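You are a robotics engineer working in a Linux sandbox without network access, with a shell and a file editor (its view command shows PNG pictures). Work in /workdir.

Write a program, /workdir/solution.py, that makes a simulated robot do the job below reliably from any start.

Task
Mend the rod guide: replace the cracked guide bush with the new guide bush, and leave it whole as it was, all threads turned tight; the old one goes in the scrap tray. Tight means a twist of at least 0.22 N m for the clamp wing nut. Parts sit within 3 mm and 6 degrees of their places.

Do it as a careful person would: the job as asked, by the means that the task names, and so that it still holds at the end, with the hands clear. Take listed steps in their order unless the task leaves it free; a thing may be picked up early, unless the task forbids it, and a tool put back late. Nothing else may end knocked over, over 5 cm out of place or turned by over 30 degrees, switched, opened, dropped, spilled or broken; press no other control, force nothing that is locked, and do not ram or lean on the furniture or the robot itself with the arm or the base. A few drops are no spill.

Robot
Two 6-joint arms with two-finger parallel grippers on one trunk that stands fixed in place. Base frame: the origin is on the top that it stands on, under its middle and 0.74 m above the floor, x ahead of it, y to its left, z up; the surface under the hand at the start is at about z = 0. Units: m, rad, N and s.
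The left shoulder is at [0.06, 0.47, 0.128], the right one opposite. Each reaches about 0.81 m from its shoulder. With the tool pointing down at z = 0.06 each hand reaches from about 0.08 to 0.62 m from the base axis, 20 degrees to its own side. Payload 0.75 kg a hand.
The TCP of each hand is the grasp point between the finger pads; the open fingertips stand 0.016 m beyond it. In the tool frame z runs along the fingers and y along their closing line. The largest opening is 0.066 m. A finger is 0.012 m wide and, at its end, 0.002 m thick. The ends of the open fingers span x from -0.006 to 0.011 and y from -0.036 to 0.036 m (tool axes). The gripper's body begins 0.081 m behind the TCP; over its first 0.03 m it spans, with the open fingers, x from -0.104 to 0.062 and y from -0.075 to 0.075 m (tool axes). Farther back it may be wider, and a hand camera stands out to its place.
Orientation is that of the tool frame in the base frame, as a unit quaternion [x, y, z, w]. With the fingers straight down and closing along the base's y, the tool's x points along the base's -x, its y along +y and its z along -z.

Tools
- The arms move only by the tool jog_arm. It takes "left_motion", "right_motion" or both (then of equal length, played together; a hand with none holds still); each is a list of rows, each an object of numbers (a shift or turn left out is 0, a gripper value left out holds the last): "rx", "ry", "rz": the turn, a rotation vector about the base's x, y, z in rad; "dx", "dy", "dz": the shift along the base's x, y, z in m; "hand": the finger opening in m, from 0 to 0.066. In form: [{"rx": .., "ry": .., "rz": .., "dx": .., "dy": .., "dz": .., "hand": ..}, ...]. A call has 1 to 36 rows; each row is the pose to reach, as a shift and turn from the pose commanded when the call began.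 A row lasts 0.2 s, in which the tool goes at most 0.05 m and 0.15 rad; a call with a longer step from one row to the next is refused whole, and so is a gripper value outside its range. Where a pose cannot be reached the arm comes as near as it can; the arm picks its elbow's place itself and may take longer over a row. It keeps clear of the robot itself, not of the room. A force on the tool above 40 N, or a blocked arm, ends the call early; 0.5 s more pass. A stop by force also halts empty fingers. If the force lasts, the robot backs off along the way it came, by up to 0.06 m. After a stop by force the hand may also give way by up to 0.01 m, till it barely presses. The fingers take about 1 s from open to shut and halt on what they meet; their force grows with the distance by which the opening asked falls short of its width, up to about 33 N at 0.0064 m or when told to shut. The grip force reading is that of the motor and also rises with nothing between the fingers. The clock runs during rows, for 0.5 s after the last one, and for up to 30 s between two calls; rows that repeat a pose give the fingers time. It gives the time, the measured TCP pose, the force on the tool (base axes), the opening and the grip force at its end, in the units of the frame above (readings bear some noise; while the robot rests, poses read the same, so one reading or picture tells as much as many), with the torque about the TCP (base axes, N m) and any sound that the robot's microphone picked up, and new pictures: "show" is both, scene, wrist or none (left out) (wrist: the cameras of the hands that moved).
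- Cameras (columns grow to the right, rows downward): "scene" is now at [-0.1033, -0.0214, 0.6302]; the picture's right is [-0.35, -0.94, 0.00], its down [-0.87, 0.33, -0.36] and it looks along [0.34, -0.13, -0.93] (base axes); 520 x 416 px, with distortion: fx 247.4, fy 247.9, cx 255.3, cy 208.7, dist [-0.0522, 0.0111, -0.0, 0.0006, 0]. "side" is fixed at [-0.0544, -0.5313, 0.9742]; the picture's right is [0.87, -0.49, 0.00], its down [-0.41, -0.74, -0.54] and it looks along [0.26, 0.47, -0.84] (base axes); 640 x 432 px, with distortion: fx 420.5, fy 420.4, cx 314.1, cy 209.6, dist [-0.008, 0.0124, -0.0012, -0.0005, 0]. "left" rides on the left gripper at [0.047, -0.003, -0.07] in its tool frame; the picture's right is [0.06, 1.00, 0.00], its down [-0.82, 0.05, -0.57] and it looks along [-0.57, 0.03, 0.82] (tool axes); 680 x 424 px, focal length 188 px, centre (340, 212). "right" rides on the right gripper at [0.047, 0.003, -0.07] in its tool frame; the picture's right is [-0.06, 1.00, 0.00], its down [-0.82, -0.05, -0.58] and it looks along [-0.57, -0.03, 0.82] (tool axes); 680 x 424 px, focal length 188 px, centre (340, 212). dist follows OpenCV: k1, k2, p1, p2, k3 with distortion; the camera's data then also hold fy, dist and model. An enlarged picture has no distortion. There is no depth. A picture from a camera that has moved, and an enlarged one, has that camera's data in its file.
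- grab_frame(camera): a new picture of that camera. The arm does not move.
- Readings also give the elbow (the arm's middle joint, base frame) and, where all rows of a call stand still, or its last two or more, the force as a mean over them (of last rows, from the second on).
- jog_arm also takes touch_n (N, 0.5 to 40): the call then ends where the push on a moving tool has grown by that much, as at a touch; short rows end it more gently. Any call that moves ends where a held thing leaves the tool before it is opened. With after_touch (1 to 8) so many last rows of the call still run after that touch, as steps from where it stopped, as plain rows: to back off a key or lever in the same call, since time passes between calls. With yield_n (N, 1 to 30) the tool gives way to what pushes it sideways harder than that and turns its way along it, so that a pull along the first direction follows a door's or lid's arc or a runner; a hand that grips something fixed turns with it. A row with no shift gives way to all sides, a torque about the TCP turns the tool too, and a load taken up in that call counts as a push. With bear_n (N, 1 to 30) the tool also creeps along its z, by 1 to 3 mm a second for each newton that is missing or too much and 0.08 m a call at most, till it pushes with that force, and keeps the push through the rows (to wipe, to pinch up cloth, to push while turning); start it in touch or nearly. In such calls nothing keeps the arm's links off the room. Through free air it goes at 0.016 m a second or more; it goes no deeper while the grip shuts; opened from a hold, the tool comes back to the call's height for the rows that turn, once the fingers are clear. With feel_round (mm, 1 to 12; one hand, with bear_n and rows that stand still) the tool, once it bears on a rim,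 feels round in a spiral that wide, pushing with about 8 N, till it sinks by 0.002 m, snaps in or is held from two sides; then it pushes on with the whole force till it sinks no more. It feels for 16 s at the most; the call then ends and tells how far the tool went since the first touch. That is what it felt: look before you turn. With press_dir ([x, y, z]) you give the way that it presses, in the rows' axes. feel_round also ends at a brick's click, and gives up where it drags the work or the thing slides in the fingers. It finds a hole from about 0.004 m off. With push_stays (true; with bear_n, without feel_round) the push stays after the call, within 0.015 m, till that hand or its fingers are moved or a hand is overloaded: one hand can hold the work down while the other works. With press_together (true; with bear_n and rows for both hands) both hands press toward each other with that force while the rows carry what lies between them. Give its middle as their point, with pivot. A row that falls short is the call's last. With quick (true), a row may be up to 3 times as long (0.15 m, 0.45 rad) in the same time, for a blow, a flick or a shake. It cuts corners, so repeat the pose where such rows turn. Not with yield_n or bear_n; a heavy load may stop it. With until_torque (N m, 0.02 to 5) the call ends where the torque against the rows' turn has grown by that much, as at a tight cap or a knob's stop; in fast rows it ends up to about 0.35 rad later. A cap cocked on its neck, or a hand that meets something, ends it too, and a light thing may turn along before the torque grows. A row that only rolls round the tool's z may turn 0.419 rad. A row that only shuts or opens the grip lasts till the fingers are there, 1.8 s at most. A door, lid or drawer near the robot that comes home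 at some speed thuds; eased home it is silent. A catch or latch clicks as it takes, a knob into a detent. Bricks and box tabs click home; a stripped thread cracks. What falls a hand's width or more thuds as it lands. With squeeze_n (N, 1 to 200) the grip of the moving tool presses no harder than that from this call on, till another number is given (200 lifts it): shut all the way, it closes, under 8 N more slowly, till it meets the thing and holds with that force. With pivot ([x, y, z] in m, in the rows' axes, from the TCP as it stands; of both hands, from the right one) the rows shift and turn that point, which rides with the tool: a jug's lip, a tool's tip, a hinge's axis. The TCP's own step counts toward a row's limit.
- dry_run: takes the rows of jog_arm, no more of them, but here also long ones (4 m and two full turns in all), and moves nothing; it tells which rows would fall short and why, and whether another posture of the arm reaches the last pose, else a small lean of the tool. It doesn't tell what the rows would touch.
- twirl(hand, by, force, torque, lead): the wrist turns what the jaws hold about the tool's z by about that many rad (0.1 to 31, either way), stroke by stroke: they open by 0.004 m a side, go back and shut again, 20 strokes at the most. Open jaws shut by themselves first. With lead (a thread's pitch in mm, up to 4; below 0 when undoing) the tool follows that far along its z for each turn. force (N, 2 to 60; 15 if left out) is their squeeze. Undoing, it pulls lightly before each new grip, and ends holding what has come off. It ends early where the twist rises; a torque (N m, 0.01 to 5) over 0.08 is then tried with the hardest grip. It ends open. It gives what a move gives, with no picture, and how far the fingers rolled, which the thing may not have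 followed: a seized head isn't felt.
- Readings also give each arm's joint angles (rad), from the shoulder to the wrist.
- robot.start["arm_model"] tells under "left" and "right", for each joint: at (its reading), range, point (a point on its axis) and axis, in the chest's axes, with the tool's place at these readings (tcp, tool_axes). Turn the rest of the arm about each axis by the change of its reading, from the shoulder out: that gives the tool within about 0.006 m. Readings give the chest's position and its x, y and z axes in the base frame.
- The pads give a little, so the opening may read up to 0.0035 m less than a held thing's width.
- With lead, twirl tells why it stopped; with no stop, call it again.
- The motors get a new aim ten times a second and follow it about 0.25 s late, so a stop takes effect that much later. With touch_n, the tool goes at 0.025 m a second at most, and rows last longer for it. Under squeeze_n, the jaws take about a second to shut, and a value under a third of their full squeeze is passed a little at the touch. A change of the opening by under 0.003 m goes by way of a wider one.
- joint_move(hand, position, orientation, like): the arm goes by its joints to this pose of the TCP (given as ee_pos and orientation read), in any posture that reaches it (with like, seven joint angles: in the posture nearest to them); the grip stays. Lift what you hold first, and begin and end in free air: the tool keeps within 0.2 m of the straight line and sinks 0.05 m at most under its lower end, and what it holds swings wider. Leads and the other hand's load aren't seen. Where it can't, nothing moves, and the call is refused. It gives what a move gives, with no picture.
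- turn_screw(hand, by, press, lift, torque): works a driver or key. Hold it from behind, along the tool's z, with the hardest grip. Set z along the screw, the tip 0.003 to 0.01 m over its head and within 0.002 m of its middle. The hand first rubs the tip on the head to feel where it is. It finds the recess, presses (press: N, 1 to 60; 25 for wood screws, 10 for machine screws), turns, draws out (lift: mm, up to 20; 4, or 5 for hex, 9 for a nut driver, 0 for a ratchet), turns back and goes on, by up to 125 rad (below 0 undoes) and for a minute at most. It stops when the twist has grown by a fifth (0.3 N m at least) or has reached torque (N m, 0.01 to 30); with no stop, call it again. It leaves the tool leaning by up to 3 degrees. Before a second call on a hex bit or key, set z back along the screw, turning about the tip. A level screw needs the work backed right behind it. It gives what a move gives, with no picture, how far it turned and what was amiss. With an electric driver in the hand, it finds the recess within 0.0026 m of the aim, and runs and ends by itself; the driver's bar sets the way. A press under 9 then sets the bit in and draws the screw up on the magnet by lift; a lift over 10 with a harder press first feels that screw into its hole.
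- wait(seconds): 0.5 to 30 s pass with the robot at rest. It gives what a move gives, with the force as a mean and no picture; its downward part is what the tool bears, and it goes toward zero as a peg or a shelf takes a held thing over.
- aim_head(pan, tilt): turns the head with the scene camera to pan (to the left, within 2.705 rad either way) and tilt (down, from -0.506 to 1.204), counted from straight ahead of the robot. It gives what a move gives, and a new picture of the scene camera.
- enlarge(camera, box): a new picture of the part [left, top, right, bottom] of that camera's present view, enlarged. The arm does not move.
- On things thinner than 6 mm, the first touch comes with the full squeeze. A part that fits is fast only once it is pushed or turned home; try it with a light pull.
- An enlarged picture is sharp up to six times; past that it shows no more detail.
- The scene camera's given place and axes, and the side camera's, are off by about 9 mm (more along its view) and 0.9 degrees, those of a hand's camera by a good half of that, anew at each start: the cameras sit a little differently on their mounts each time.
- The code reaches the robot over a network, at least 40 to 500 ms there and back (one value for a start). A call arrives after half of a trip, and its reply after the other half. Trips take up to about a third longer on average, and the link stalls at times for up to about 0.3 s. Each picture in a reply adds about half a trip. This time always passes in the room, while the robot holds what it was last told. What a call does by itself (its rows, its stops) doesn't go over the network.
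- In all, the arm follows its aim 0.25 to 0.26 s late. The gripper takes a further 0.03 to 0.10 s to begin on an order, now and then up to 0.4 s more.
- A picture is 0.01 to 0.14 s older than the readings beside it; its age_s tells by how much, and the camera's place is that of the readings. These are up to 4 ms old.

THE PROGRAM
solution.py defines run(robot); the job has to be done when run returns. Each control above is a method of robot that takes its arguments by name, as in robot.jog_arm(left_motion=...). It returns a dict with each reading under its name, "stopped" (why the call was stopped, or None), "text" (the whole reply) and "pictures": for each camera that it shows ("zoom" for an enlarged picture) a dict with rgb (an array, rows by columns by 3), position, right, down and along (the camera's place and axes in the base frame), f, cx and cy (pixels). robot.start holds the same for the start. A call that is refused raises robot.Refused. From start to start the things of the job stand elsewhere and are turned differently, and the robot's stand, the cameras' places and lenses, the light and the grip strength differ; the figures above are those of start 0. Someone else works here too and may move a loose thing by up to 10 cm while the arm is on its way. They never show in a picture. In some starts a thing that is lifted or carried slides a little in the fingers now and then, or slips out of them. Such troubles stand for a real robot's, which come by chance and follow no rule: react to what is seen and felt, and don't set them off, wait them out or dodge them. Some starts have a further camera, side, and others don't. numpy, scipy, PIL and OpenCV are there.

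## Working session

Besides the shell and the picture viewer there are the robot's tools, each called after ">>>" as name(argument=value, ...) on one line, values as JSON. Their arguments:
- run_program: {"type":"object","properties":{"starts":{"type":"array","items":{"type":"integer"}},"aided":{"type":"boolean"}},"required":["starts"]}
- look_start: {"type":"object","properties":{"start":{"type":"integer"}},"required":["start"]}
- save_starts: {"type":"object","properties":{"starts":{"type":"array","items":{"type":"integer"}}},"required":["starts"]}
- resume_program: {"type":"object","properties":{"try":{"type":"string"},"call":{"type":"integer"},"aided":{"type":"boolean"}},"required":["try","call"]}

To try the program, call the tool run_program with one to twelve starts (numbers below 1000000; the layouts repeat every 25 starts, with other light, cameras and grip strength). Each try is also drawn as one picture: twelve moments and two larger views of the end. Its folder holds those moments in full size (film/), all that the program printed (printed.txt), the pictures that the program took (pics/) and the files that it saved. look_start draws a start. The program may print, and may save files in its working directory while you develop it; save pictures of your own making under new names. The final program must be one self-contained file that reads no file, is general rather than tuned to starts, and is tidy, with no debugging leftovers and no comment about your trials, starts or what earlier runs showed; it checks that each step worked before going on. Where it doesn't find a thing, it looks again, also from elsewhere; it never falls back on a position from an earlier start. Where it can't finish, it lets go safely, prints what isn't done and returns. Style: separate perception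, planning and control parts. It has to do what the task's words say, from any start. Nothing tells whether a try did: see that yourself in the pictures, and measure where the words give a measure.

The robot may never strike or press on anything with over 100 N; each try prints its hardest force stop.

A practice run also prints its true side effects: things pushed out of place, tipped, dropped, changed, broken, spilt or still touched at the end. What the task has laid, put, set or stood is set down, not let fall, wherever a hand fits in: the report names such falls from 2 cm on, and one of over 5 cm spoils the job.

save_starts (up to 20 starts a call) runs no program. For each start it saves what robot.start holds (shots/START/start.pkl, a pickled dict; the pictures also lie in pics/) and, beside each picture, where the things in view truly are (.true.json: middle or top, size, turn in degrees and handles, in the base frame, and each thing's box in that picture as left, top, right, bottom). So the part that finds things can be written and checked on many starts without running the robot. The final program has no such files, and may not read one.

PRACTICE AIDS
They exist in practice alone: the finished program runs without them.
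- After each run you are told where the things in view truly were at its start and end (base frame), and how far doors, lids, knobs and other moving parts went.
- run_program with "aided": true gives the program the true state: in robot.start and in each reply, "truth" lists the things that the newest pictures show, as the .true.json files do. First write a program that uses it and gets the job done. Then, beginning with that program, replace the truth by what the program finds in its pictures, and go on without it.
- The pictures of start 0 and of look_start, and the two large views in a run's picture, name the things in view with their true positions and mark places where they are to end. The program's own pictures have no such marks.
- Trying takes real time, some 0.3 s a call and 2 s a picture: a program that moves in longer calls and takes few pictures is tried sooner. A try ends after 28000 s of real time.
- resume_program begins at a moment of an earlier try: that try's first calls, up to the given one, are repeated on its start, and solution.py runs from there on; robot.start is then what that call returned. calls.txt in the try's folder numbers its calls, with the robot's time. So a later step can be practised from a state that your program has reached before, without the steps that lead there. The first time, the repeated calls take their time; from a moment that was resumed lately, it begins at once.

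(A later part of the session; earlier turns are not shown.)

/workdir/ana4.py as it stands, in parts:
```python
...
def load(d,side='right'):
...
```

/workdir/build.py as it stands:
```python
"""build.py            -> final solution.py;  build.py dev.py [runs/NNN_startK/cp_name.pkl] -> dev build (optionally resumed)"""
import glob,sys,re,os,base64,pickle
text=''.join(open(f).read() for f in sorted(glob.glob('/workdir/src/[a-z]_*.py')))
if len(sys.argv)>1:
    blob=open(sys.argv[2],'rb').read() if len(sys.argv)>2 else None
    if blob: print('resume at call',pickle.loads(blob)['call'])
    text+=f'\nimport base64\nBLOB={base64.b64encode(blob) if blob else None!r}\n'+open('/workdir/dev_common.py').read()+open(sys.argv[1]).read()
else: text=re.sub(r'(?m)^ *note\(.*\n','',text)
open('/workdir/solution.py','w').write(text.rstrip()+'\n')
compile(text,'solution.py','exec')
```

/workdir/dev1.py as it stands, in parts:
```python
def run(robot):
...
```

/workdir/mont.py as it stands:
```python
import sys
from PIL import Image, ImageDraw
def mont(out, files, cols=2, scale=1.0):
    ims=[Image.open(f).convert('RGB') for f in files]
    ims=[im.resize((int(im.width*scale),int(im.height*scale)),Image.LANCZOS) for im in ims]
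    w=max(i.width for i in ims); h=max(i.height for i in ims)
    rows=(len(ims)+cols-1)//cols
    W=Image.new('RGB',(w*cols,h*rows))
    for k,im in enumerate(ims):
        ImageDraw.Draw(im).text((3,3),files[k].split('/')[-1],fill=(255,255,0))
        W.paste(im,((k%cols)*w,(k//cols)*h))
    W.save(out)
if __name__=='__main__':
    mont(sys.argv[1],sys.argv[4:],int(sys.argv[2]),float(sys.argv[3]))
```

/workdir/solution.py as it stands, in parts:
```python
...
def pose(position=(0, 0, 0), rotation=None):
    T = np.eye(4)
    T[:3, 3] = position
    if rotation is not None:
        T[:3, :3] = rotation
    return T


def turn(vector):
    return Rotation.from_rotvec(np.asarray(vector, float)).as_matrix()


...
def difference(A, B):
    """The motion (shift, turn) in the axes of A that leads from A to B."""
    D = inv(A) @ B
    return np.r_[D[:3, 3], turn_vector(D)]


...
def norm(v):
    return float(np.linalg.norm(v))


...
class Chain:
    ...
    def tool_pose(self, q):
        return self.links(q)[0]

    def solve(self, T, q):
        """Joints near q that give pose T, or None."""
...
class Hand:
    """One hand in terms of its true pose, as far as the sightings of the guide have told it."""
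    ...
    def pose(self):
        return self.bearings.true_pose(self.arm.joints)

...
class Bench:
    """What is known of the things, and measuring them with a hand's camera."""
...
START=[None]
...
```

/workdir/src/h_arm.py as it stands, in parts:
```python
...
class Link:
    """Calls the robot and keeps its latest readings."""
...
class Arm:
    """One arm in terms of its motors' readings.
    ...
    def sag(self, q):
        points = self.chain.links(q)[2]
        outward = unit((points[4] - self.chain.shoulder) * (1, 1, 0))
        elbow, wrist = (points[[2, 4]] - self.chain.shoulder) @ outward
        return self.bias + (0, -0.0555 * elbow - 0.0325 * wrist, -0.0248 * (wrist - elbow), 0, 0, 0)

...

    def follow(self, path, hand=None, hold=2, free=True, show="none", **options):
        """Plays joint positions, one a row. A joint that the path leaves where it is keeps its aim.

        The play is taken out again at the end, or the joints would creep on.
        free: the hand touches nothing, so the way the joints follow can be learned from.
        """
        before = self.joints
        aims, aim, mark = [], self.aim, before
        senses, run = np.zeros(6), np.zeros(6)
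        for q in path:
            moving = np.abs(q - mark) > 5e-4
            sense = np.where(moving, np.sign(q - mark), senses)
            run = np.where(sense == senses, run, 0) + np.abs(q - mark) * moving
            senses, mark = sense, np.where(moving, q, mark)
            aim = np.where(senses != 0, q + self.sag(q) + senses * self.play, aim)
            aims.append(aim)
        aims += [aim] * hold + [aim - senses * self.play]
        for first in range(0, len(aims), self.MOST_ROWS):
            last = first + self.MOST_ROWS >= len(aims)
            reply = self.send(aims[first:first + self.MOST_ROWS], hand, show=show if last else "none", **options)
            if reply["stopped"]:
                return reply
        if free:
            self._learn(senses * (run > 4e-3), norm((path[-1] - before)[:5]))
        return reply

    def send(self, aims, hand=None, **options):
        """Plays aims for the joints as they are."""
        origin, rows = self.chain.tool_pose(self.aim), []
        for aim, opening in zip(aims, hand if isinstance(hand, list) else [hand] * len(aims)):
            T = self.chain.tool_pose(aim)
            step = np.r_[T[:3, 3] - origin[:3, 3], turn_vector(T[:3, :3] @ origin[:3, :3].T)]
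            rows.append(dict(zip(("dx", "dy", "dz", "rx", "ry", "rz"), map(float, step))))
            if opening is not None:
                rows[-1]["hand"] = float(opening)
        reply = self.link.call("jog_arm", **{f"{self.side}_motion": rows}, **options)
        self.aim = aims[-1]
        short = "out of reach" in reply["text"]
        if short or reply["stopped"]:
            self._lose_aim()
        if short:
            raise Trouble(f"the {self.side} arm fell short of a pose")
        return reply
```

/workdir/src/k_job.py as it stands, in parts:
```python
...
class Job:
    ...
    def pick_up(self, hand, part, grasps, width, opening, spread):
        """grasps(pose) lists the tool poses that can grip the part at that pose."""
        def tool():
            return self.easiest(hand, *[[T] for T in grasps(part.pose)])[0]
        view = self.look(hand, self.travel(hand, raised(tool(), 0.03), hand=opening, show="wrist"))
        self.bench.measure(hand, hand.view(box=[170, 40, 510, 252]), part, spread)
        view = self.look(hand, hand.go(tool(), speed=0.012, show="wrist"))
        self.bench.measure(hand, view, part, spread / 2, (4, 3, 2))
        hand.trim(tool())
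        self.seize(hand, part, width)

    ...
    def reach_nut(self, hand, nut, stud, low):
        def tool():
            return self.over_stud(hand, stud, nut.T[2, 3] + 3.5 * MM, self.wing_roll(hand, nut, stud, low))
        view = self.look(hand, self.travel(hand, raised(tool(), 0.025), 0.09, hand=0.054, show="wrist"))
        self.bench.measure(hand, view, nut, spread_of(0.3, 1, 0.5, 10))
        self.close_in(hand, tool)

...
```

```bash
cd /workdir && sed -i 's/def follow(self, path, hand=None/def follow(self, path, opening=None/; s/self.MOST_ROWS\], hand, show/self.MOST_ROWS], opening, show/; s/def send(self, aims, hand=None/def send(self, aims, opening=None/; s/for aim, opening in zip(aims, hand if isinstance(hand, list) else \[hand\] \* len(aims)):/for aim in aims:/' src/h_arm.py && sed -i 's/hand=opening/opening=opening/; s/hand=0.054/opening=0.054/' src/k_job.py && cat > fake.py <<'E'
"""offline logic test: python3 fake.py START  (uses the built solution.py, perception patched out)"""
import sys,pickle,json,glob,os,numpy as np
from scipy.spatial.transform import Rotation
k=int(sys.argv[1]); S=pickle.load(open(f'/workdir/shots/{k}/start.pkl','rb'))
tr={}
for f in glob.glob(f'/workdir/shots/{k}/pics/*.true.json'):
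    j=json.load(open(f))
    for t in (j if isinstance(j,list) else j['things']): tr[(t['name'],'top' in t)]=t
S['truth']=list(tr.values()); os.makedirs('/workdir/tmp/fake',exist_ok=True); os.chdir('/workdir/tmp/fake')
N={}; exec(compile(open('/workdir/solution.py').read(),'solution.py','exec'),N); globals().update({a:b for a,b in N.items() if a[0]!='_' and a not in('k','S')})
class Fake:
    class Refused(Exception): pass
    def __init__(s):
        s.start=S; s.r={a:b for a,b in S.items() if a not in('pictures','truth')}; s.arm={}; s.q={}; s.cmd={}; s.n=0; s.turn=0
        for side in('left','right'):
            a=s.arm[side]=Arm(Link(s),side); s.q[side]=a.aim; s.cmd[side]=a.chain.tool_pose(a.aim)
    def jog_arm(s,**k):
        s.n+=1; stop=None
        for side in('left','right'):
            rows=k.get(side+'_motion')
            if not rows: continue
            assert len(rows)<=36; a=s.arm[side]; O=prev=s.cmd[side]
            for w in rows:
                T=pose(O[:3,3]+[w['dx'],w['dy'],w['dz']],turn([w['rx'],w['ry'],w['rz']])@O[:3,:3]); d=difference(prev,T); prev=T
                assert norm(d[:3])<=.05 and (norm(d[3:])<=.15 or norm(d[3:5])<.01 and abs(d[5])<.419),d
                s.q[side]=a.chain.solve(T,s.q[side]); assert s.q[side] is not None and (s.q[side]<a.chain.high).all() and (s.q[side]>a.chain.low).all(),s.q[side]
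                if 'hand' in w: s.r[side+'_width']=w['hand'] if w['hand']>0 else WIDTH[0]
            s.cmd[side]=T; q=s.q[side]-a.sag(s.q[side]); T=a.chain.tool_pose(q); full=np.zeros(7); full[a.chain.used]=q
            s.r.update({side+'_ee_pos':T[:3,3],side+'_orientation':Rotation.from_matrix(T[:3,:3]).as_quat(),side+'_joint angles':full}); s.r['time_s']+=.2*len(rows)+.8
        if 'until_torque' in k: stop='torque'
        return {**s.r,'stopped':stop,'text':'','pictures':{}}
WIDTH=[0.017]
Hand.view=lambda s,*a,**k:None; Hand.calibrate=lambda s:True; Bench.sight=lambda *a,**k:True; Bench.measure=lambda *a,**k:True
old=Job.seize
def seize(s,h,p,w): WIDTH[0]=w-.001; old(s,h,p,w); WIDTH[0]=.017
Job.seize=seize
f=Fake()
try: run(f)
finally: print(k,'calls',f.n,'time',round(f.r['time_s']))
E
python3 build.py dev1.py && python3 fake.py 3 2>&1 | tail -12
```

```text
3 calls 254 time 672
```

>>> run_program(starts=[3], aided=true)

```text
start 3: the program crashed; ended at 674 s after 249 calls; force stops 0; side effects: guide clamp is still touched; picture: runs/010_start3/film.png
truly, at the start (base frame, m): rod guide middle [0.235, -0.029, 0.038], turned -104.0 degrees; new guide bush middle [0.224, 0.143, 0.027], turned 4.0 degrees; shift rod middle [0.231, -0.045, 0.042], turned -104.0 degrees; bush clamp middle [0.244, 0.01, 0.051], turned -104.0 degrees; clamp wing nut middle [0.204, 0.02, 0.071], turned -104.0 degrees; clamp wing nut middle [0.285, 0.0, 0.071], turned -104.0 degrees; cracked guide bush middle [0.244, 0.01, 0.042], turned -104.0 degrees; scrap tray top [0.06, -0.289, 0.004], turned -108.0 degrees; folded work t-shirt middle [0.387, -0.594, 0.029], turned -89.0 degrees; folded work t-shirt middle [0.404, -0.589, 0.009], turned -91.0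 degrees; rod guide leaflet middle [0.502, -0.104, 0.133], turned -93.0 degrees; first cream parts board middle [0.226, 0.238, 0.013], turned -81.0 degrees; scrap tray middle [0.06, -0.289, 0.015], turned -108.0 degrees
truly, at the end (base frame, m): rod guide middle [0.235, -0.029, 0.038], turned -104.0 degrees; new guide bush middle [0.244, 0.01, 0.042], turned -104.0 degrees; shift rod middle [0.231, -0.047, 0.042], turned -103.0 degrees; bush clamp middle [0.244, 0.01, 0.051], turned 75.0 degrees; clamp wing nut middle [0.204, 0.02, 0.077], turned -28.0 degrees; clamp wing nut middle [0.276, -0.079, 0.026], turned -9.0 degrees; cracked guide bush middle [0.06, -0.289, 0.021], turned 162.0 degrees; scrap tray top [0.06, -0.289, 0.004], turned -108.0 degrees; first cream parts board middle [0.226, 0.238, 0.013], turned -81.0 degrees; rod guide leaflet middle [0.502, -0.104, 0.133], turned -93.0 degrees; blue work t-shirt middle [0.404, 0.557, 0.048], its own corners (two of the hem, then the upper outer ends) [[0.42, 0.581, 0.071], [0.314, 0.531, 0.005], [0.39, 0.574, 0.005], [0.468, 0.439, 0.005]], the middle of its top edge [0.419, 0.511, 0.01], 13% lying open; scrap tray middle [0.06, -0.289, 0.015], turned -108.0 degrees; wash basket middle [0.398, 0.55, 0.02], turned -90.0 degrees
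Traceback (most recent call last):
  File "solution.py", line 1383, in run
    note('=====',name,link.readings['time_s']); f()
                                                ~^^
  File "solution.py", line 1378, in <lambda>
    ('on0',lambda:job.put_nut_on(0)),('on1',lambda:job.put_nut_on(1)),('end',lambda:job.travel(R,pose((0.2,-0.28,0.18),pointing_down(heading((-.14,-.22))))))]
                  ~~~~~~~~~~~~~~^^^
  File "solution.py", line 1286, in put_nut_on
    reply = self.turn_nut(hand, nut, high, **({"step": 0.11, "until_torque": 0.2} if slow else {}))
  File "solution.py", line 1139, in turn_nut
    raise Trouble("the wing nut was not gripped")
<run_path>.Trouble: the wing nut was not gripped
```

```bash
cd /workdir && grep -v '  arm' runs/010_start3/log.txt | cut -c1-200 | head -150
```

```text
0 ===== begin 0.0
1 go left [-0.08 -0.56 -5.99 0.81 -0.06 -0.17] None
5 cal True
6 go right [-0.05 -1.46 -3.65 -0.67 0.45 -0.15] None
10 cal True
11 go right [1.98 1.81 4.59 1.13 -0.4 0.31] None
11 sight 0.88 165 [18.22 3.89 14.08 -4.06 -3.53 -1.03]
11 truth [('rod guide', -0.0, -0.0, 38.0, 0, 0), ('new guide', -164.0, -52.0, 27.0, 108, 0), ('shift rod', 16.0, -0.0, 42.0, 0, 0), ('bush clam', -40.0, -1.0, 51.0, 0, 0), ('clamp win', -40.0, -42.0, 
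11 ===== nut0 21.4
11 range -1.399999999999999 1.741592653589794
12 go right [-1.85 -0.69 1.07 -0.21 -0.13 0.09] None
12 sight 0.88 305 [2.38 -1.53 0.46 -0.42 -0.8 -0.06]
12 measure wing nut 0.94 92 [-0.02 -0.07 -0.01 0.07 -0.05 -0.68]
13 go right [-0.22 0.23 2.64 0.29 0.2 -0.05] None
13 sight 0.88 283 [-0.08 -0.02 -0.05 -0.03 -0.27 0.14]
14 trim [-0.18 -0.03 2.7 0.28 0.29 -0.24]
15 turn 1.28 ([-1.5, -0.5, -0.4], [-0.1, 0.08, -0.14], 0.0166, 33.4) None
16 sight 0.77 321 [-0.12 0.39 -0.53 0.1 0.19 -0.03]
16 measure wing nut 0.82 101 [-0 -0.04 0.02 -0.12 0.08 0.69]
16 nut at [0.01 -0.08 59.27 -0.12 -0.09 73.35]
17 go right [-0.31 -1.2 -0.83 -0.49 0.01 -0.06] None
18 trim [-0.59 -0.66 -0.43 -0.34 0.09 -0.07]
19 turn 3.13 ([0.6, 2.2, 0.8], [0.1, 0.09, -0.18], 0.0169, 32.8) None
21 turn 3.13 ([-0.3, -1.2, -0.5], [0.09, 0.05, -0.17], 0.0168, 33.4) None
23 turn 3.14 ([-2.8, -6.8, 0.1], [0.18, -0.05, -0.17], 0.0169, 33.0) None
24 sight 0.8 328 [-0.24 0.17 -0.43 0.16 -0.03 -0.09]
24 measure wing nut 0.83 109 [0.04 -0.01 0.14 0.11 -0.05 0.38]
24 nut at [-0.03 -0.03 61.27 0.03 -0.14 -107.55]
25 trim [0.05 1.11 -2.63 -0.02 -0.17 0.19]
26 turn 3.14 ([1.2, 7.4, 1.1], [0.04, 0.12, -0.18], 0.0168, 33.0) None
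28 turn 3.14 ([-0.2, -1.7, -0.1], [0.19, -0.05, -0.15], 0.0169, 33.2) None
30 turn 3.14 ([-2.4, -9.4, -0.3], [0.31, -0.05, -0.17], 0.0165, 33.1) None
31 sight 0.81 332 [0.23 0.16 -0.12 0.07 -0.01 -0.01]
31 measure wing nut 0.76 102 [0.02 -0.01 -0.08 0.01 0.09 0.35]
31 nut at [0.02 0.02 63.07 -0.05 0.08 72.44]
32 go right [-0.87 0.34 -3.85 -0.08 0.1 -0.06] None
33 trim [-0.7 -1.79 -3.73 -0.6 0.07 0.02]
34 turn 3.15 ([-2.5, -5.3, 1.3], [0.26, -0.08, -0.16], 0.017, 32.9) None
36 turn 3.13 ([-2.2, -2.7, -0.2], [0.23, -0.14, -0.19], 0.0168, 32.8) None
38 turn 3.14 ([0.3, 3.0, 0.6], [0.14, 0.16, -0.22], 0.0168, 33.3) None
39 sight 0.8 324 [-0.32 0.23 -0.18 0.06 0.13 0.02]
39 measure wing nut 0.81 112 [0.05 -0.01 0.09 0.3 -0.06 -0.26]
39 nut at [-0.02 -0.04 65.04 0.15 -0.32 -107.74]
40 go right [-0.74 -0.23 -0.88 -0.14 -0 0.11] None
41 trim [-0.11 -0.38 -0.75 -0.12 -0.13 0.18]
42 turn 3.15 ([-2.6, -6.2, 0.0], [0.17, 0.11, -0.19], 0.0167, 33.0) None
44 turn 3.13 ([-4.4, -10.6, -0.9], [0.18, 0.1, -0.15], 0.017, 32.8) None
46 turn 3.16 ([-3.1, -5.7, -0.9], [0.09, 0.03, -0.12], 0.0165, 32.6) None
47 sight 0.79 307 [-0.14 -0.03 0.18 -0.05 -0.02 0]
47 measure wing nut 0.83 115 [0.01 -0.16 0.14 -0.01 0.12 0.61]
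47 nut at [0.15 -0.04 67.05 -0.08 0.09 73.47]
48 trim [0.72 0.75 -0.42 0.17 -0.43 -0.18]
49 turn 3.14 ([0.7, 2.5, 0.2], [-0.07, 0.05, -0.12], 0.0169, 32.9) None
50 go right [-0.07 0.83 1.96 -0.1 -0.12 0.36] None
51 go right [0.96 1.48 -1.96 0 0.02 0.02] None
52 measure wing nut 0.67 209 [0.01 -0.71 -0.17 -0.29 1.73 0.98]
52 held wing nut [0.62 0.06 -18.59 2.35 0.46 -179.11]
54 go right [-0.57 1.67 0.32 0.2 -0.06 0.56] None
54 sight 0.85 228 [-2.96 0.22 0.37 0.43 0.25 0.15]
55 measure wing nut 0.75 236 [-0.27 0.05 0.41 0.08 0.24 0.01]
55 held wing nut [0.88 0.01 -18.17 2.72 0.33 -179.09]
56 go right [-1.4 -0.42 6.44 0.33 -0.06 -0.18] None
58 go right [0.62 0.24 -1.39 0.08 0.03 -0.16] None
58 sight 0.87 277 [-0.17 -0.14 -0.33 0.07 0.22 0.06]
59 measure wing nut 0.27 51 [-0.12 -0.37 -0.37 -0.22 0.06 0.52]
59 truth [('rod guide', -0.0, -0.0, 38.0, 0, 0), ('new guide', -164.0, -52.0, 27.0, 108, 0), ('shift rod', 16.0, -0.0, 42.0, 0, 0), ('bush clam', -40.0, -1.0, 51.0, 0, 0), ('clamp win', 41.0, -51.0, 2
59 ===== nut1 146.2
59 range -2.7 0.44159265358979294
60 go right [-0.63 -1.77 3.04 -0.27 0.2 -0.35] None
60 sight 0.84 278 [-1.6 0.19 -0.52 0.15 0.17 -0.11]
60 measure wing nut 0.92 90 [-0.01 0.04 -0.13 0.06 -0.01 -0.1]
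61 go right [0.51 -0.04 0.68 0.01 -0.01 0.06] None
61 sight 0.9 297 [-0.79 0.28 -0.37 -0.02 0.19 0.02]
62 trim [-1.26 -1.99 0.85 -0.36 0.62 0.07]
63 turn 2.42 ([4.2, 7.7, -0.5], [-0.13, -0.04, -0.15], 0.0166, 33.4) None
64 sight 0.87 323 [-0.43 0.06 0.12 0.01 -0.08 0.08]
64 measure wing nut 0.85 110 [0.15 -0.2 0.42 -0.04 0.11 0.89]
64 nut at [0.01 0.29 59.78 -0.14 -0.08 139.22]
65 trim [-0.8 -0.6 -0.06 0.11 0.52 -0.32]
66 turn 3.13 ([-4.6, -7.0, -0.7], [0.21, -0.03, -0.2], 0.017, 32.7) None
68 turn 3.13 ([0.5, -0.7, -0.2], [0.2, 0.13, -0.22], 0.0168, 32.9) None
70 turn 3.15 ([3.1, 6.2, 0.7], [-0.01, 0.17, -0.17], 0.0166, 32.9) None
71 sight 0.89 328 [0.1 0 -0.15 -0.03 0.07 0]
71 measure wing nut 0.91 118 [-0.04 0.33 0.19 0.02 -0.11 0.97]
71 nut at [0.19 0.27 61.84 -0.02 -0.12 -41.08]
72 trim [-0.68 0.12 -0.57 0.28 0.46 -0.16]
73 turn 3.13 ([-2.5, -6.0, 0.4], [0.2, -0.11, -0.18], 0.0169, 32.8) None
75 turn 3.14 ([-3.5, -7.2, 0.2], [0.18, 0.06, -0.23], 0.0165, 33.2) None
77 turn 3.14 ([-2.8, -4.9, 0.1], [0.16, 0.02, -0.14], 0.0167, 32.6) None
78 sight 0.88 319 [0 0.19 -0.02 -0.06 0.02 0.03]
78 measure wing nut 0.9 124 [0.02 -0.29 0.07 -0.03 0.09 0.43]
78 nut at [0.18 0.23 63.78 -0.12 0.01 138.18]
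79 trim [-0.16 -1.09 -0.97 -0 0.36 -0.28]
80 turn 3.15 ([-0.7, -2.0, -0.1], [0.19, 0.1, -0.18], 0.017, 33.3) None
82 turn 3.14 ([-1.1, -0.9, 0.0], [0.18, -0.09, -0.16], 0.0167, 33.1) None
84 turn 3.14 ([4.2, 7.8, 0.5], [-0.12, 0.09, -0.11], 0.0167, 33.1) None
85 sight 0.9 330 [0.24 -0.14 -0.29 -0.08 0.02 -0.01]
85 measure wing nut 0.93 129 [-0.07 0.29 -0.14 0.26 -0.11 -0.45]
85 nut at [0.14 0.26 65.52 0.21 -0.2 -42.23]
86 go right [0.38 -2.14 -2.14 -0.23 0.33 0.28] None
87 trim [0.02 -0.63 -1.61 0.1 0.23 0.08]
88 turn 3.15 ([2.0, 4.5, 1.8], [-0.19, 0.0, -0.17], 0.017, 33.1) None
90 turn 3.14 ([1.4, -1.3, 2.7], [0.25, 0.03, -0.18], 0.0169, 32.7) None
92 turn 3.14 ([3.0, 6.1, 2.6], [-0.12, 0.15, -0.12], 0.0166, 32.9) None
93 go right [0.03 0.23 -0.1 -0.04 0.12 0.59] None
94 go right [-0.77 -0.04 0.9 0.02 -0.14 0.14] None
95 measure wing nut 0.59 182 [1.26 0.53 0.53 2.01 -2.05 2.06]
95 held wing nut [0.99 0.14 -17.18 1.58 -2.16 1.14]
96 go right [0.27 0.85 1.07 0.01 0.07 0.27] None
96 sight 0.75 184 [1 1.08 -0.74 0.64 -0.19 0.19]
97 measure wing nut 0.63 195 [0.01 -0.13 0.07 -1.11 0.43 0.32]
97 held wing nut [1 0.01 -17.11 0.46 -1.74 1.45]
98 go right [2.74 0.55 5.06 0.38 -0.4 -0.18] None
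100 go right [0.44 -1.18 0.29 -0.15 -0.2 -0.13] None
100 sight 0.79 218 [-0.14 0.7 -0.33 0.32 -0.1 -0.15]
101 measure wing nut 0.35 68 [-0.07 0.44 -0.22 1.54 -0.05 2.97]
101 truth [('rod guide', -0.0, 1.0, 38.0, 0, 0), ('new guide', -164.0, -51.0, 27.0, 108, 0), ('shift rod', 16.0, 1.0, 42.0, 0, 0), ('bush clam', -40.0, 0.0, 51.0, 0, 0), ('clamp win', 41.0, -50.0, 26.
101 ===== clamp 261.0
102 go right [-0.11 1.12 0.01 -0.05 -0.04 -0.06] None
102 sight 0.82 375 [-0.47 0.93 -0.03 0.22 0.26 0.04]
103 measure clamp 0.89 201 [0.85 0.14 0.24 0.19 0.05 -0.16]
104 go right [0.23 -1.8 -0.9 -0.05 -0.18 -0.03] None
104 sight 0.81 301 [0.13 0.33 -0.05 0.21 -0.02 0.01]
104 measure clamp 0.88 165 [-0.67 0.3 0.04 -0.05 -0.04 0.15]
105 trim [0.94 0.53 -0.77 0.79 -0.57 -0.19]
106 seize clamp ([-0.5, -0.8, -0.7], [0.05, 0.02, -0.03], 0.0234, 33.3)
107 go right [0.06 -1.16 -2.54 -0.24 -0.01 -0.03] None
108 measure clamp 0.91 267 [-0.61 -0.19 0.32 -0.25 -0.13 -0.01]
108 held clamp [-25.03 -0.34 -19.84 -1.3 -0.33 -89.81]
110 go right [-2.72 -1.57 -3.32 -0.23 0.47 -0.04] None
110 sight 0.0 0 [0 0 0 0 0 0]
111 measure clamp 0.85 358 [0.73 -1.24 0.44 -2.44 -2.75 0.33]
111 held clamp [-26.27 -1.07 -19.37 -5.37 -0.57 -89.43]
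112 go right [0.38 0.5 1.51 0.09 -0.18 -0.12] None
114 go right [1.75 0.39 2.43 0.38 -0.6 -0.52] None
114 sight 0.0 0 [0 0 0 0 0 0]
115 measure clamp 0.97 293 [-0.51 0.28 -4.13 -1.75 0.87 -0.55]
115 truth [('rod guide', 0.0, 1.0, 38.0, 0, 0), ('new guide', -164.0, -51.0, 27.0, 108, 0), ('shift rod', 17.0, 1.0, 42.0, 1, 0), ('bush clam', 252.0, 103.0, 9.0, 104, 0), ('clamp win', 41.0, -50.0, 2
115 ===== rod 290.4
117 go right [-0.14 -0.65 0.01 -0.36 0.01 0.28] None
117 sight 0.91 348 [0.87 0.72 -0.41 0.07 -0.11 0.06]
118 measure rod 0.85 121 [-0.1 0.05 -0.15 -0 0.09 0.08]
119 go right [-0.56 0.05 -0.34 -0.08 0.08 -0.14] None
119 sight 0.87 295 [0.15 0.34 -0.24 0.09 -0.06 -0.08]
119 measure rod 0.95 97 [0.03 0.05 0.02 0 0.03 -0.09]
120 trim [-0.74 0.29 -0.19 -0.14 0.03 0.03]
121 seize rod ([1.4, 3.8, -0.2], [-0.09, 0.07, -0.03], 0.0208, 32.5)
122 go right [-0.23 0.18 -0.33 0.07 -0.01 -0.01] None
122 sight 0.85 149 [-0.29 -0.36 -0.13 -0.07 0.19 0.12]
122 rod ([2.4, 5.8, -0.2], [-0.09, 0.09, -0.04], 0.0208, 32.7) [20.43 -0.3 41.81 -0.02 0.08 -0.01]
```

```bash
cd /workdir && grep -v '  arm' runs/010_start3/log.txt | tail -n +151 | grep -v ' sight 0.[789]' | cut -c1-130 ; grep '  arm' runs/010_start3/log.txt | cut -c1-150 | awk 'NR%9==0'
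```

```text
123 go right [-0.35 -0.16 -0.19 0.1 -0.1 -0.05] None
123 rod ([1.9, 3.1, -0.3], [-0.05, 0.08, -0.02], 0.0208, 32.6) [41.3 -0.35 42.03 0.07 0.14 -0.07]
124 go right [-0.2 0.99 0.38 0.18 0.03 -0] None
124 rod ([0.5, 1.3, 0.2], [0.02, 0.06, 0.0], 0.0208, 33.4) [60.56 -0.5 42.67 -0.07 0.18 -0.09]
125 go right [0.01 1.54 -0 0.07 -0.11 -0.12] None
125 rod ([1.8, 3.3, 0.2], [-0.11, 0.12, -0.04], 0.0208, 32.6) [80.16 -0.2 42.55 0.1 0.15 -0.24]
127 go right [0.45 -0.87 0.54 -0.14 -0.02 -0.06] None
127 measure rod 0.97 132 [0.32 0.64 -0.84 -0 4.27 0.02]
127 rod at [80.38 -0.07 41.75 -0.1 4.47 -0.27]
127 truth [('rod guide', -1.0, 0.0, 38.0, 0, 0), ('new guide', -165.0, -51.0, 27.0, 108, 0), ('shift rod', 97.0, 1.0, 40.0, 0, 3),
127 ===== old 317.8
128 go right [0.68 -0.89 3.92 0.1 -0.12 -0.13] None
129 measure cracked bush 0.73 171 [0.23 -0.01 0.18 -0 -0.16 0.12]
130 go right [-0.87 -0.6 -0.54 0.05 0.08 -0.07] None
130 measure cracked bush 0.63 97 [0.26 0.04 -0.06 -0 -0.04 0.02]
131 trim [0.61 1.54 0.8 0.51 -0.27 -0.02]
132 seize cracked bush ([-1.2, -5.1, -0.1], [0.03, -0.11, -0.04], 0.0348, 33.1)
133 go right [0.47 -1.02 -3.57 -0.26 0.1 -0.07] None
134 measure cracked bush 0.61 252 [-1.24 -0.08 0.45 -0.03 -0.42 0.09]
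134 held cracked bush [2.9 0.1 -24.4 -0.82 -0.49 -89.84]
135 go right [-1.46 0.78 -1.99 -0.87 0.2 0.12] None
136 measure cracked bush 0.46 187 [0.16 -0.14 -0.07 -0.07 1.03 -0.62]
136 held cracked bush [2.76 -0.07 -24.47 -0.06 0.37 -90.47]
137 go right [-0.75 2.27 1 0.37 0.1 -0.24] None
139 go right [0.98 0.65 1.55 0.53 -0.19 -0.75] None
140 measure cracked bush 0.67 164 [1.4 0.42 -0.64 0 0.31 -0.01]
140 truth [('rod guide', -0.0, 0.0, 38.0, 0, 0), ('new guide', -165.0, -51.0, 27.0, 108, 0), ('shift rod', 97.0, 0.0, 40.0, 0, 3),
140 ===== new 344.2
141 go right [-1.07 -1.75 -2.97 -0.18 0.22 -0.08] None
142 go left [0.79 0.67 2.77 -0.26 -0.01 0.11] None
143 go left [0.87 0.12 -2.43 0.25 0.07 0.44] None
144 measure new bush 0.71 166 [0.17 -0.39 -0.1 0 0.36 0.8]
145 go left [0.26 -0.62 -0.63 -0.26 -0.14 -0.38] None
145 measure new bush 0.76 113 [0.07 -0.09 -0.47 -0 -0.59 -0.16]
146 trim [0.21 -0.42 -0.42 -0.21 0.37 -0.2]
147 seize new bush ([1.5, -3.2, 0.5], [0.12, 0.0, 0.03], 0.0349, 32.5)
148 go left [0.22 -0.55 2.52 -0.3 -0.11 0.16] None
149 measure new bush 0.54 206 [0.25 0.08 -0.08 -0.03 -0.43 0.27]
149 held new bush [3.55 -0.07 -23.75 -0.56 -0.68 -89.84]
150 go left [0.62 -0.14 2.82 -0.42 -0.31 -0.1] None
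151 measure new bush 0.65 247 [-0.06 0.32 0.4 -0.01 -0.37 -0.11]
151 held new bush [3.87 0 -23.35 -0.91 -0.9 -89.94]
152 go left [-1.07 1.88 0.92 0.24 0.1 0.08] None
153 trim [0.66 -0.39 3 -0.23 -0.45 -0.05]
154 go left [0.47 -0.69 2.67 -0.24 -0.12 -0.2] None
154 inserted [0.6 0.64 0.68 0.17 -0.21 -0.2] ([2.1, -7.2, 5.9], [0.22, -0.02, 0.05], 0.0349, 33.2)
156 go left [-0.47 -0.39 -1.87 0.11 0.24 -0.04] None
157 measure new bush 0.76 182 [0.33 -0.13 1.01 -0 -0.58 -0.1]
158 go left [1.92 -0.97 -0.68 0.1 0.03 0.18] None
158 truth [('rod guide', -1.0, 0.0, 38.0, 0, 0), ('new guide', -40.0, -0.0, 42.0, 0, 1), ('shift rod', 97.0, 0.0, 40.0, 0, 3), ('b
158 ===== rodin 387.5
159 go right [1 2.92 1.11 0.23 -0.23 0.05] None
160 measure rod 0.89 167 [-0.1 -0.47 -0.21 0 0.21 -0.04]
161 go right [0.41 0.67 1.03 0.18 -0.08 -0.08] None
161 measure rod 0.94 130 [-0.68 0.16 0.02 -0 -0.14 0.07]
162 trim [-0.62 -0.48 0.58 -0.01 0.24 -0.26]
163 seize rod ([2.6, 3.3, -0.6], [-0.04, 0.03, 0.01], 0.0211, 33.1)
164 go right [0.13 -0.07 0.79 -0.01 0.02 -0.18] None
164 rod ([-1.5, -1.9, -1.3], [0.09, 0.05, 0.02], 0.0211, 32.5) [60.32 0.61 42.56 -0 -0.03 -0.22]
165 go right [-0.54 -0.36 0.19 -0.07 -0.04 -0.12] None
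165 rod ([0.7, 1.6, -3.3], [-0.06, 0.1, 0.03], 0.0211, 32.6) [40.9 0 42.13 0.08 -0.04 -0.15]
166 go right [0.15 0.1 0.75 -0.11 0.18 -0.11] None
166 rod ([0.0, 0.8, -2.3], [-0.08, 0.12, 0.06], 0.0211, 33.2) [20.94 0.33 42.4 -0.13 -0.17 -0.01]
167 go right [-0.63 -1.34 0.44 -0.09 0.16 0.03] None
167 rod ([1.8, 2.6, -2.3], [-0.15, 0.11, 0.07], 0.0211, 33.0) [2.28 0.11 42.23 -0.14 -0.15 0]
169 go right [0.29 0.73 2.38 0.35 -0.15 -0.09] None
169 measure rod 0.96 106 [0.5 0.05 -0.08 0 0.73 -0.05]
169 rod at [2.36 0.26 42.33 -0.13 0.63 -0.04]
169 truth [('rod guide', -0.0, 1.0, 38.0, 0, 0), ('new guide', -40.0, 1.0, 42.0, 0, 0), ('shift rod', 19.0, 1.0, 42.0, 0, 0), ('bu
169 ===== clampon 408.1
170 go right [-1.91 -0.37 -2.11 -0.3 0.48 -0.03] None
171 measure clamp 0.96 215 [0.88 1.82 -0.61 1 0.22 -0.36]
172 go right [0.19 1.03 0.38 0.13 0 -0.17] None
172 measure clamp 0.87 173 [-0.34 -0.12 0.72 0.11 -0.08 0.09]
173 trim [1.09 0.35 -0.34 -0.18 -0 -0.06]
174 seize clamp ([4.4, 2.2, -0.2], [-0.08, 0.12, -0.03], 0.0236, 32.6)
175 go right [0.08 -0.65 1.08 0.04 -0.2 0.02] None
176 measure clamp 0.87 245 [0.14 1.16 1.45 1.52 0.6 0.45]
176 held clamp [-24.76 -0.34 -19.23 0.95 1.7 90.54]
177 go right [1.41 0.8 4.09 0.47 -0.31 -0.17] None
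178 measure clamp 0.91 250 [-0.06 0.59 0.69 1.54 0.43 -0.11]
178 held clamp [-25.33 -0.4 -18.52 1.82 3.25 90.41]
179 go right [0.28 -1.46 0.16 -0.12 0.1 -0.11] None
180 trim [-0.04 0.83 0.32 0.46 0.24 -0.36]
181 go right [0.08 -0.3 4.33 0.39 -0.21 0.08] None
181 inserted [-0.28 -0.16 2.28 -0.11 -0.43 0.08] ([-2.2, -5.4, -0.4], [0.13, 0.1, -0.02], 0.0236, 33.0)
183 go right [0.6 0.42 -2.15 -0.12 -0.03 -0] None
184 measure clamp 0.94 200 [-0.01 -1 -0.24 0.15 0.01 -0.42]
184 truth [('rod guide', -0.0, 1.0, 38.0, 0, 0), ('new guide', -40.0, 1.0, 42.0, 1, 0), ('shift rod', 19.0, 2.0, 42.0, 1, 0), ('bu
184 ===== on0 437.4
186 go right [0.32 -0.28 1.2 0.21 -0.05 0.03] None
187 measure wing nut 0.4 81 [-1.29 -0.77 -0.02 -0.21 -0.02 2.53]
188 go right [0.07 -1.42 3.25 0.09 -0.06 0.12] None
188 measure wing nut 0.38 50 [-0.25 -0.11 -0 -0.03 0 -0.71]
189 trim [0.51 -0.38 3.22 0.49 -0.14 -0.02]
190 seize wing nut ([-1.1, -2.0, 2.1], [-0.13, 0.01, -0.05], 0.0169, 33.0)
191 go right [-0.19 1.34 -3.86 -0.23 0.25 -0.23] None
192 measure wing nut 0.41 138 [1.88 -0.86 -2.95 -0.8 -1.88 -0.31]
192 held wing nut [0.28 0.36 -22.78 -0.15 1.06 -179.95]
193 go right [-0.31 0.77 2.75 0.18 -0.19 0.25] None
194 measure wing nut 0.5 154 [1.29 -0.7 -2.35 -0.83 -2.44 -0.65]
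194 held wing nut [-1.02 1.09 -25.12 3.98 -2.36 179.35]
195 go right [0.32 -1.46 -1.51 -0.29 0.18 -0.11] None
196 trim [0.81 1.51 -1.54 0.42 0.03 -0.04]
197 go right [-0.48 0.89 1.85 0.37 -0.2 0.11] None
197 inserted [0.87 -0.59 -0.14 -0.42 -0.01 0.11] ([-3.4, -6.8, -2.7], [0.15, -0.13, 0.12], 0.0169, 32.9)
198 turn -3.13 ([3.4, 8.1, 1.8], [0.01, 0.07, 0.12], 0.0169, 33.2) None
199 measure wing nut 0.43 53 [-0.07 -0.21 0.54 0.11 -0.02 -1.72]
199 nut at [-0 -0 65.88 0 0 74.19]
200 go right [-1.02 -0.23 -2.55 -0.27 -0.14 -0.08] None
201 trim [-0.49 -0.33 -2.36 -0.25 -0.32 -0.06]
202 turn -3.15 ([3.7, 10.0, 0.7], [-0.09, 0.07, 0.15], 0.017, 32.7) None
204 turn -3.14 ([1.9, 6.7, 0.1], [-0.07, 0.15, 0.12], 0.0168, 32.9) None
206 turn -3.14 ([3.0, 8.5, -0.1], [-0.04, 0.15, 0.12], 0.0169, 33.2) None
207 measure wing nut 0.47 63 [0.13 -0.06 1.05 0.14 0.03 0.62]
207 nut at [-0.1 -0.11 65.06 0.12 -0.11 -104.94]
208 trim [0.12 0.47 -0.48 0.01 -0.43 -0.1]
209 turn -3.15 ([-1.0, -0.6, 1.0], [-0.1, 0.04, 0.12], 0.0168, 32.7) None
211 turn -3.14 ([-1.3, -2.4, 0.6], [-0.01, 0.06, 0.16], 0.0169, 33.0) None
213 turn -3.14 ([3.4, 6.6, 2.5], [-0.08, 0.14, 0.11], 0.0168, 33.1) None
214 measure wing nut 0.44 57 [0.06 -0 -0.14 0.07 0.03 2.02]
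214 nut at [0 0 63.18 0 0 74]
215 go right [-1.21 -1.22 0.22 -0.25 0.13 0.03] None
216 trim [0.21 1.43 0.21 0.39 -0.38 0.07]
217 turn -3.14 ([3.8, 10.6, 2.4], [-0.14, 0.0, 0.13], 0.017, 33.4) None
219 turn -3.14 ([1.5, 2.8, 0.6], [-0.09, 0.04, 0.14], 0.0167, 33.3) None
221 turn -3.14 ([1.3, 6.1, 1.6], [-0.14, 0.01, 0.13], 0.0172, 32.8) None
222 measure wing nut 0.54 66 [-0.04 -0.14 -0.14 0.11 -0.05 0.34]
222 nut at [-0.12 0.08 61.17 0.03 -0.14 -105.28]
223 go right [-1.27 -0.86 0.94 -0.04 -0.02 -0.04] None
224 trim [-0.49 -1 0.98 -0.04 -0.22 -0.01]
225 turn -3.16 ([-1.3, -1.6, 0.1], [0.01, -0.04, 0.16], 0.0169, 32.9) None
227 turn -3.13 ([1.8, 7.9, 3.1], [-0.16, 0.01, 0.14], 0.0169, 33.5) None
229 turn -3.14 ([-0.1, -0.6, 0.8], [-0.04, -0.03, 0.12], 0.0167, 32.9) None
230 measure wing nut 0.42 51 [-0.05 0.01 0.22 0.03 -0.03 1.05]
230 nut at [0 0 59.29 0 0 74.22]
231 go right [-1.46 -1.46 0.23 -0.11 -0.02 0.14] None
232 trim [0.6 0.89 0.58 0.57 -0.34 0.11]
233 turn -3.15 ([-1.8, -4.0, -0.4], [0.01, 0.0, 0.13], 0.0168, 32.4) None
235 turn -3.13 ([-0.2, -0.9, 1.7], [-0.04, 0.08, 0.13], 0.0169, 32.7) None
237 turn -3.14 ([0.7, 3.4, 1.1], [-0.14, 0.0, 0.16], 0.0169, 33.1) None
238 measure wing nut 0.49 49 [-0.05 -0.2 0.05 0.24 -0.05 -0.53]
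238 nut at [-0.18 0.1 57.47 0.12 -0.26 -106.14]
239 go right [0.69 0.81 -0.53 0.11 -0.16 0.28] None
240 trim [0.58 0.51 -0.19 0.01 -0.19 0.28]
241 turn -3.15 ([-0.9, -3.6, 0.2], [0.01, 0.09, 0.18], 0.0167, 33.1) None
243 turn -3.12 ([3.1, 6.1, 0.7], [-0.21, 0.11, 0.28], 0.0165, 33.2) None
245 turn -3.15 ([1.8, 4.9, 0.3], [-0.19, 0.17, 0.31], 0.0167, 33.2) None
246 measure wing nut 0.55 56 [0.1 0.07 -0.28 -0.08 0.07 -1.03]
246 nut at [-0.04 0.12 55.32 -0.11 0 73.49]
247 go right [-0.71 -2.62 -1.48 -0.61 0.11 0.4] None
248 trim [0.2 -0.4 -0.92 -0.02 -0.06 -0.28]
249 turn 0.03 ([2.1, 2.5, 1.1], [0.01, -0.02, 0.44], 0.0266, 32.7) stopped in row 2 (right hand): the torque grew by the amount as
25    arm [0 0 0 0 1 0] [1.8 -9.4] [-0.3 7 0.4 -0.6 -0.1 -0.1] [3.9 9.7 6.8 1.5 1.5 2.2]
62    arm [0 0 0 0 0 0] [2 7.6] [-1.2 4.2 1.2 -0.5 0.5 1.2] [3.5 12.5 7.1 1.6 1.6 3.8]
105    arm [0 0 0 1 -1 0] [-2.8 -4] [-1.4 1.8 3.6 0.6 -1.3 1.9] [3.6 12 8.6 2.6 1.7 5.3]
131    arm [0 0 0 0 0 0] [-0.3 -2.4] [-0 11.8 -5.8 0.6 -2.6 0.9] [3.5 11.3 8.3 2.3 1.8 4.5]
150    arm [1 1 1 -1 -1 0] [0 -7.4 2.9 -2.5 -4.1] [1.2 4.9 -0.5 0.2 2.2 -0.1] [5.5 11.9 5.7 1.3 0.5 3.4]
170    arm [-1 1 1 -1 -1 1] [2.6 6 2.2 0.2 1.7 3] [-1.6 -1.9 -1.6 0.4 -3.9 -1.3] [3.3 10.4 8.6 2.3 1.9 4.4]
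188    arm [0 1 1 0 -1 0] [-10 4.4 -0.6 3.9] [-0.4 12.6 -3.3 -0.5 -3.1 -1.9] [3.5 10.5 8.3 2 2 4.6]
215    arm [0 0 1 1 0 -1] [2.8 0.7 4.1 0.6] [-1.4 4.3 0.2 0.3 -2.4 -2.7] [3.7 11.2 7.9 2.1 1.9 4.8]
248    arm [0 0 0 0 -1 1] [-0.2 3.8 4.4] [-1.3 9.4 -2.9 0.3 -2 -2.7] [3.8 11.4 7.9 2.3 2 5]
```

View /workdir/runs/010_start3/film.png

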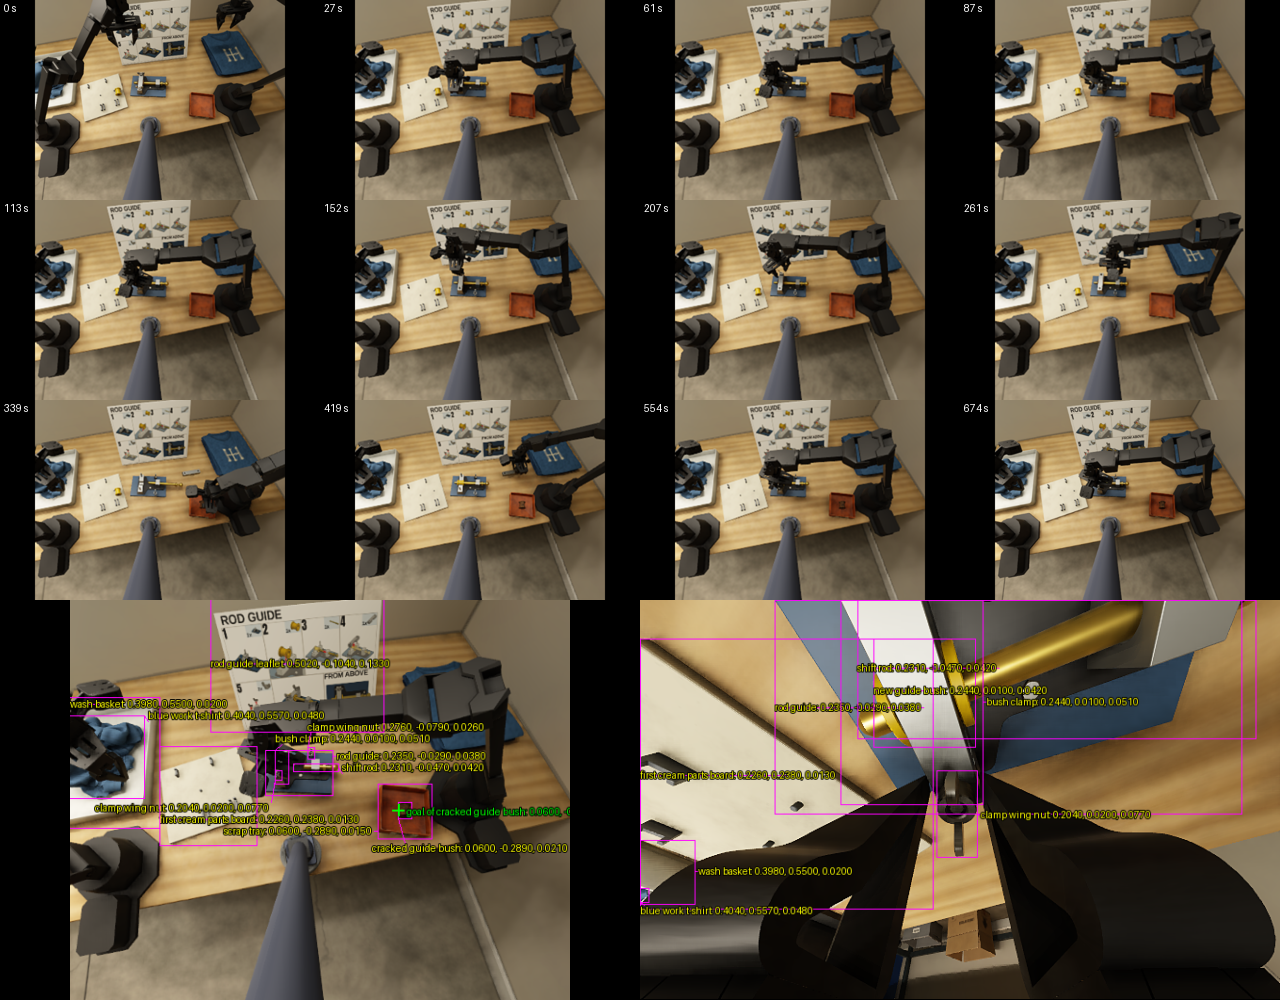

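```bash
cd /workdir && cat > tmp/t2.py <<'E'
import pickle,sys
L=pickle.load(open(sys.argv[1]+'/log.pkl','rb'))
for i,(n,k,r) in enumerate(L):
    if i>=int(sys.argv[2]) and 'truth' in r and r.get('pictures'): print(i,[(t['centre'],t['yaw'],t['tilt'],t['foot_top_z']) for t in r['truth'] if 'nut' in t['name']][:1])
E
python3 tmp/t2.py runs/010_start3 186; cd runs/010_start3; python3 ../../mont.py ../../tmp/a.png 2 1 f059_* f187_* f192_* f194_*  f207_*[0-9].jpg f136* f157* | tail -1; ls f207* f194*
```

```text
186 [([0.176, -0.057, 0.026], -12.0, 22, [0.007, 0.045])]
187 [([0.176, -0.057, 0.026], -12.0, 22, [0.007, 0.045])]
188 [([0.176, -0.057, 0.026], -12.0, 22, [0.007, 0.045])]
192 [([0.176, -0.054, 0.053], -12.0, 24, [0.034, 0.072])]
193 [([0.207, 0.018, 0.108], 152.0, 24, [0.089, 0.127])]
194 [([0.207, 0.018, 0.108], 152.0, 24, [0.089, 0.127])]
195 [([0.208, 0.015, 0.095], 152.0, 22, [0.076, 0.113])]
199 [([0.199, 0.021, 0.081], -24.0, 28, [0.061, 0.101])]
207 [([0.208, 0.018, 0.081], 155.0, 26, [0.062, 0.101])]
214 [([0.199, 0.022, 0.081], -25.0, 27, [0.062, 0.101])]
222 [([0.207, 0.017, 0.081], 155.0, 25, [0.062, 0.101])]
230 [([0.2, 0.022, 0.081], -28.0, 25, [0.062, 0.101])]
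238 [([0.204, 0.02, 0.078], 151.0, 0, [0.067, 0.09])]
246 [([0.204, 0.02, 0.077], -28.0, 0, [0.065, 0.088])]
f194_101.jpg
f207_105.jpg
f207_106.jpg
```

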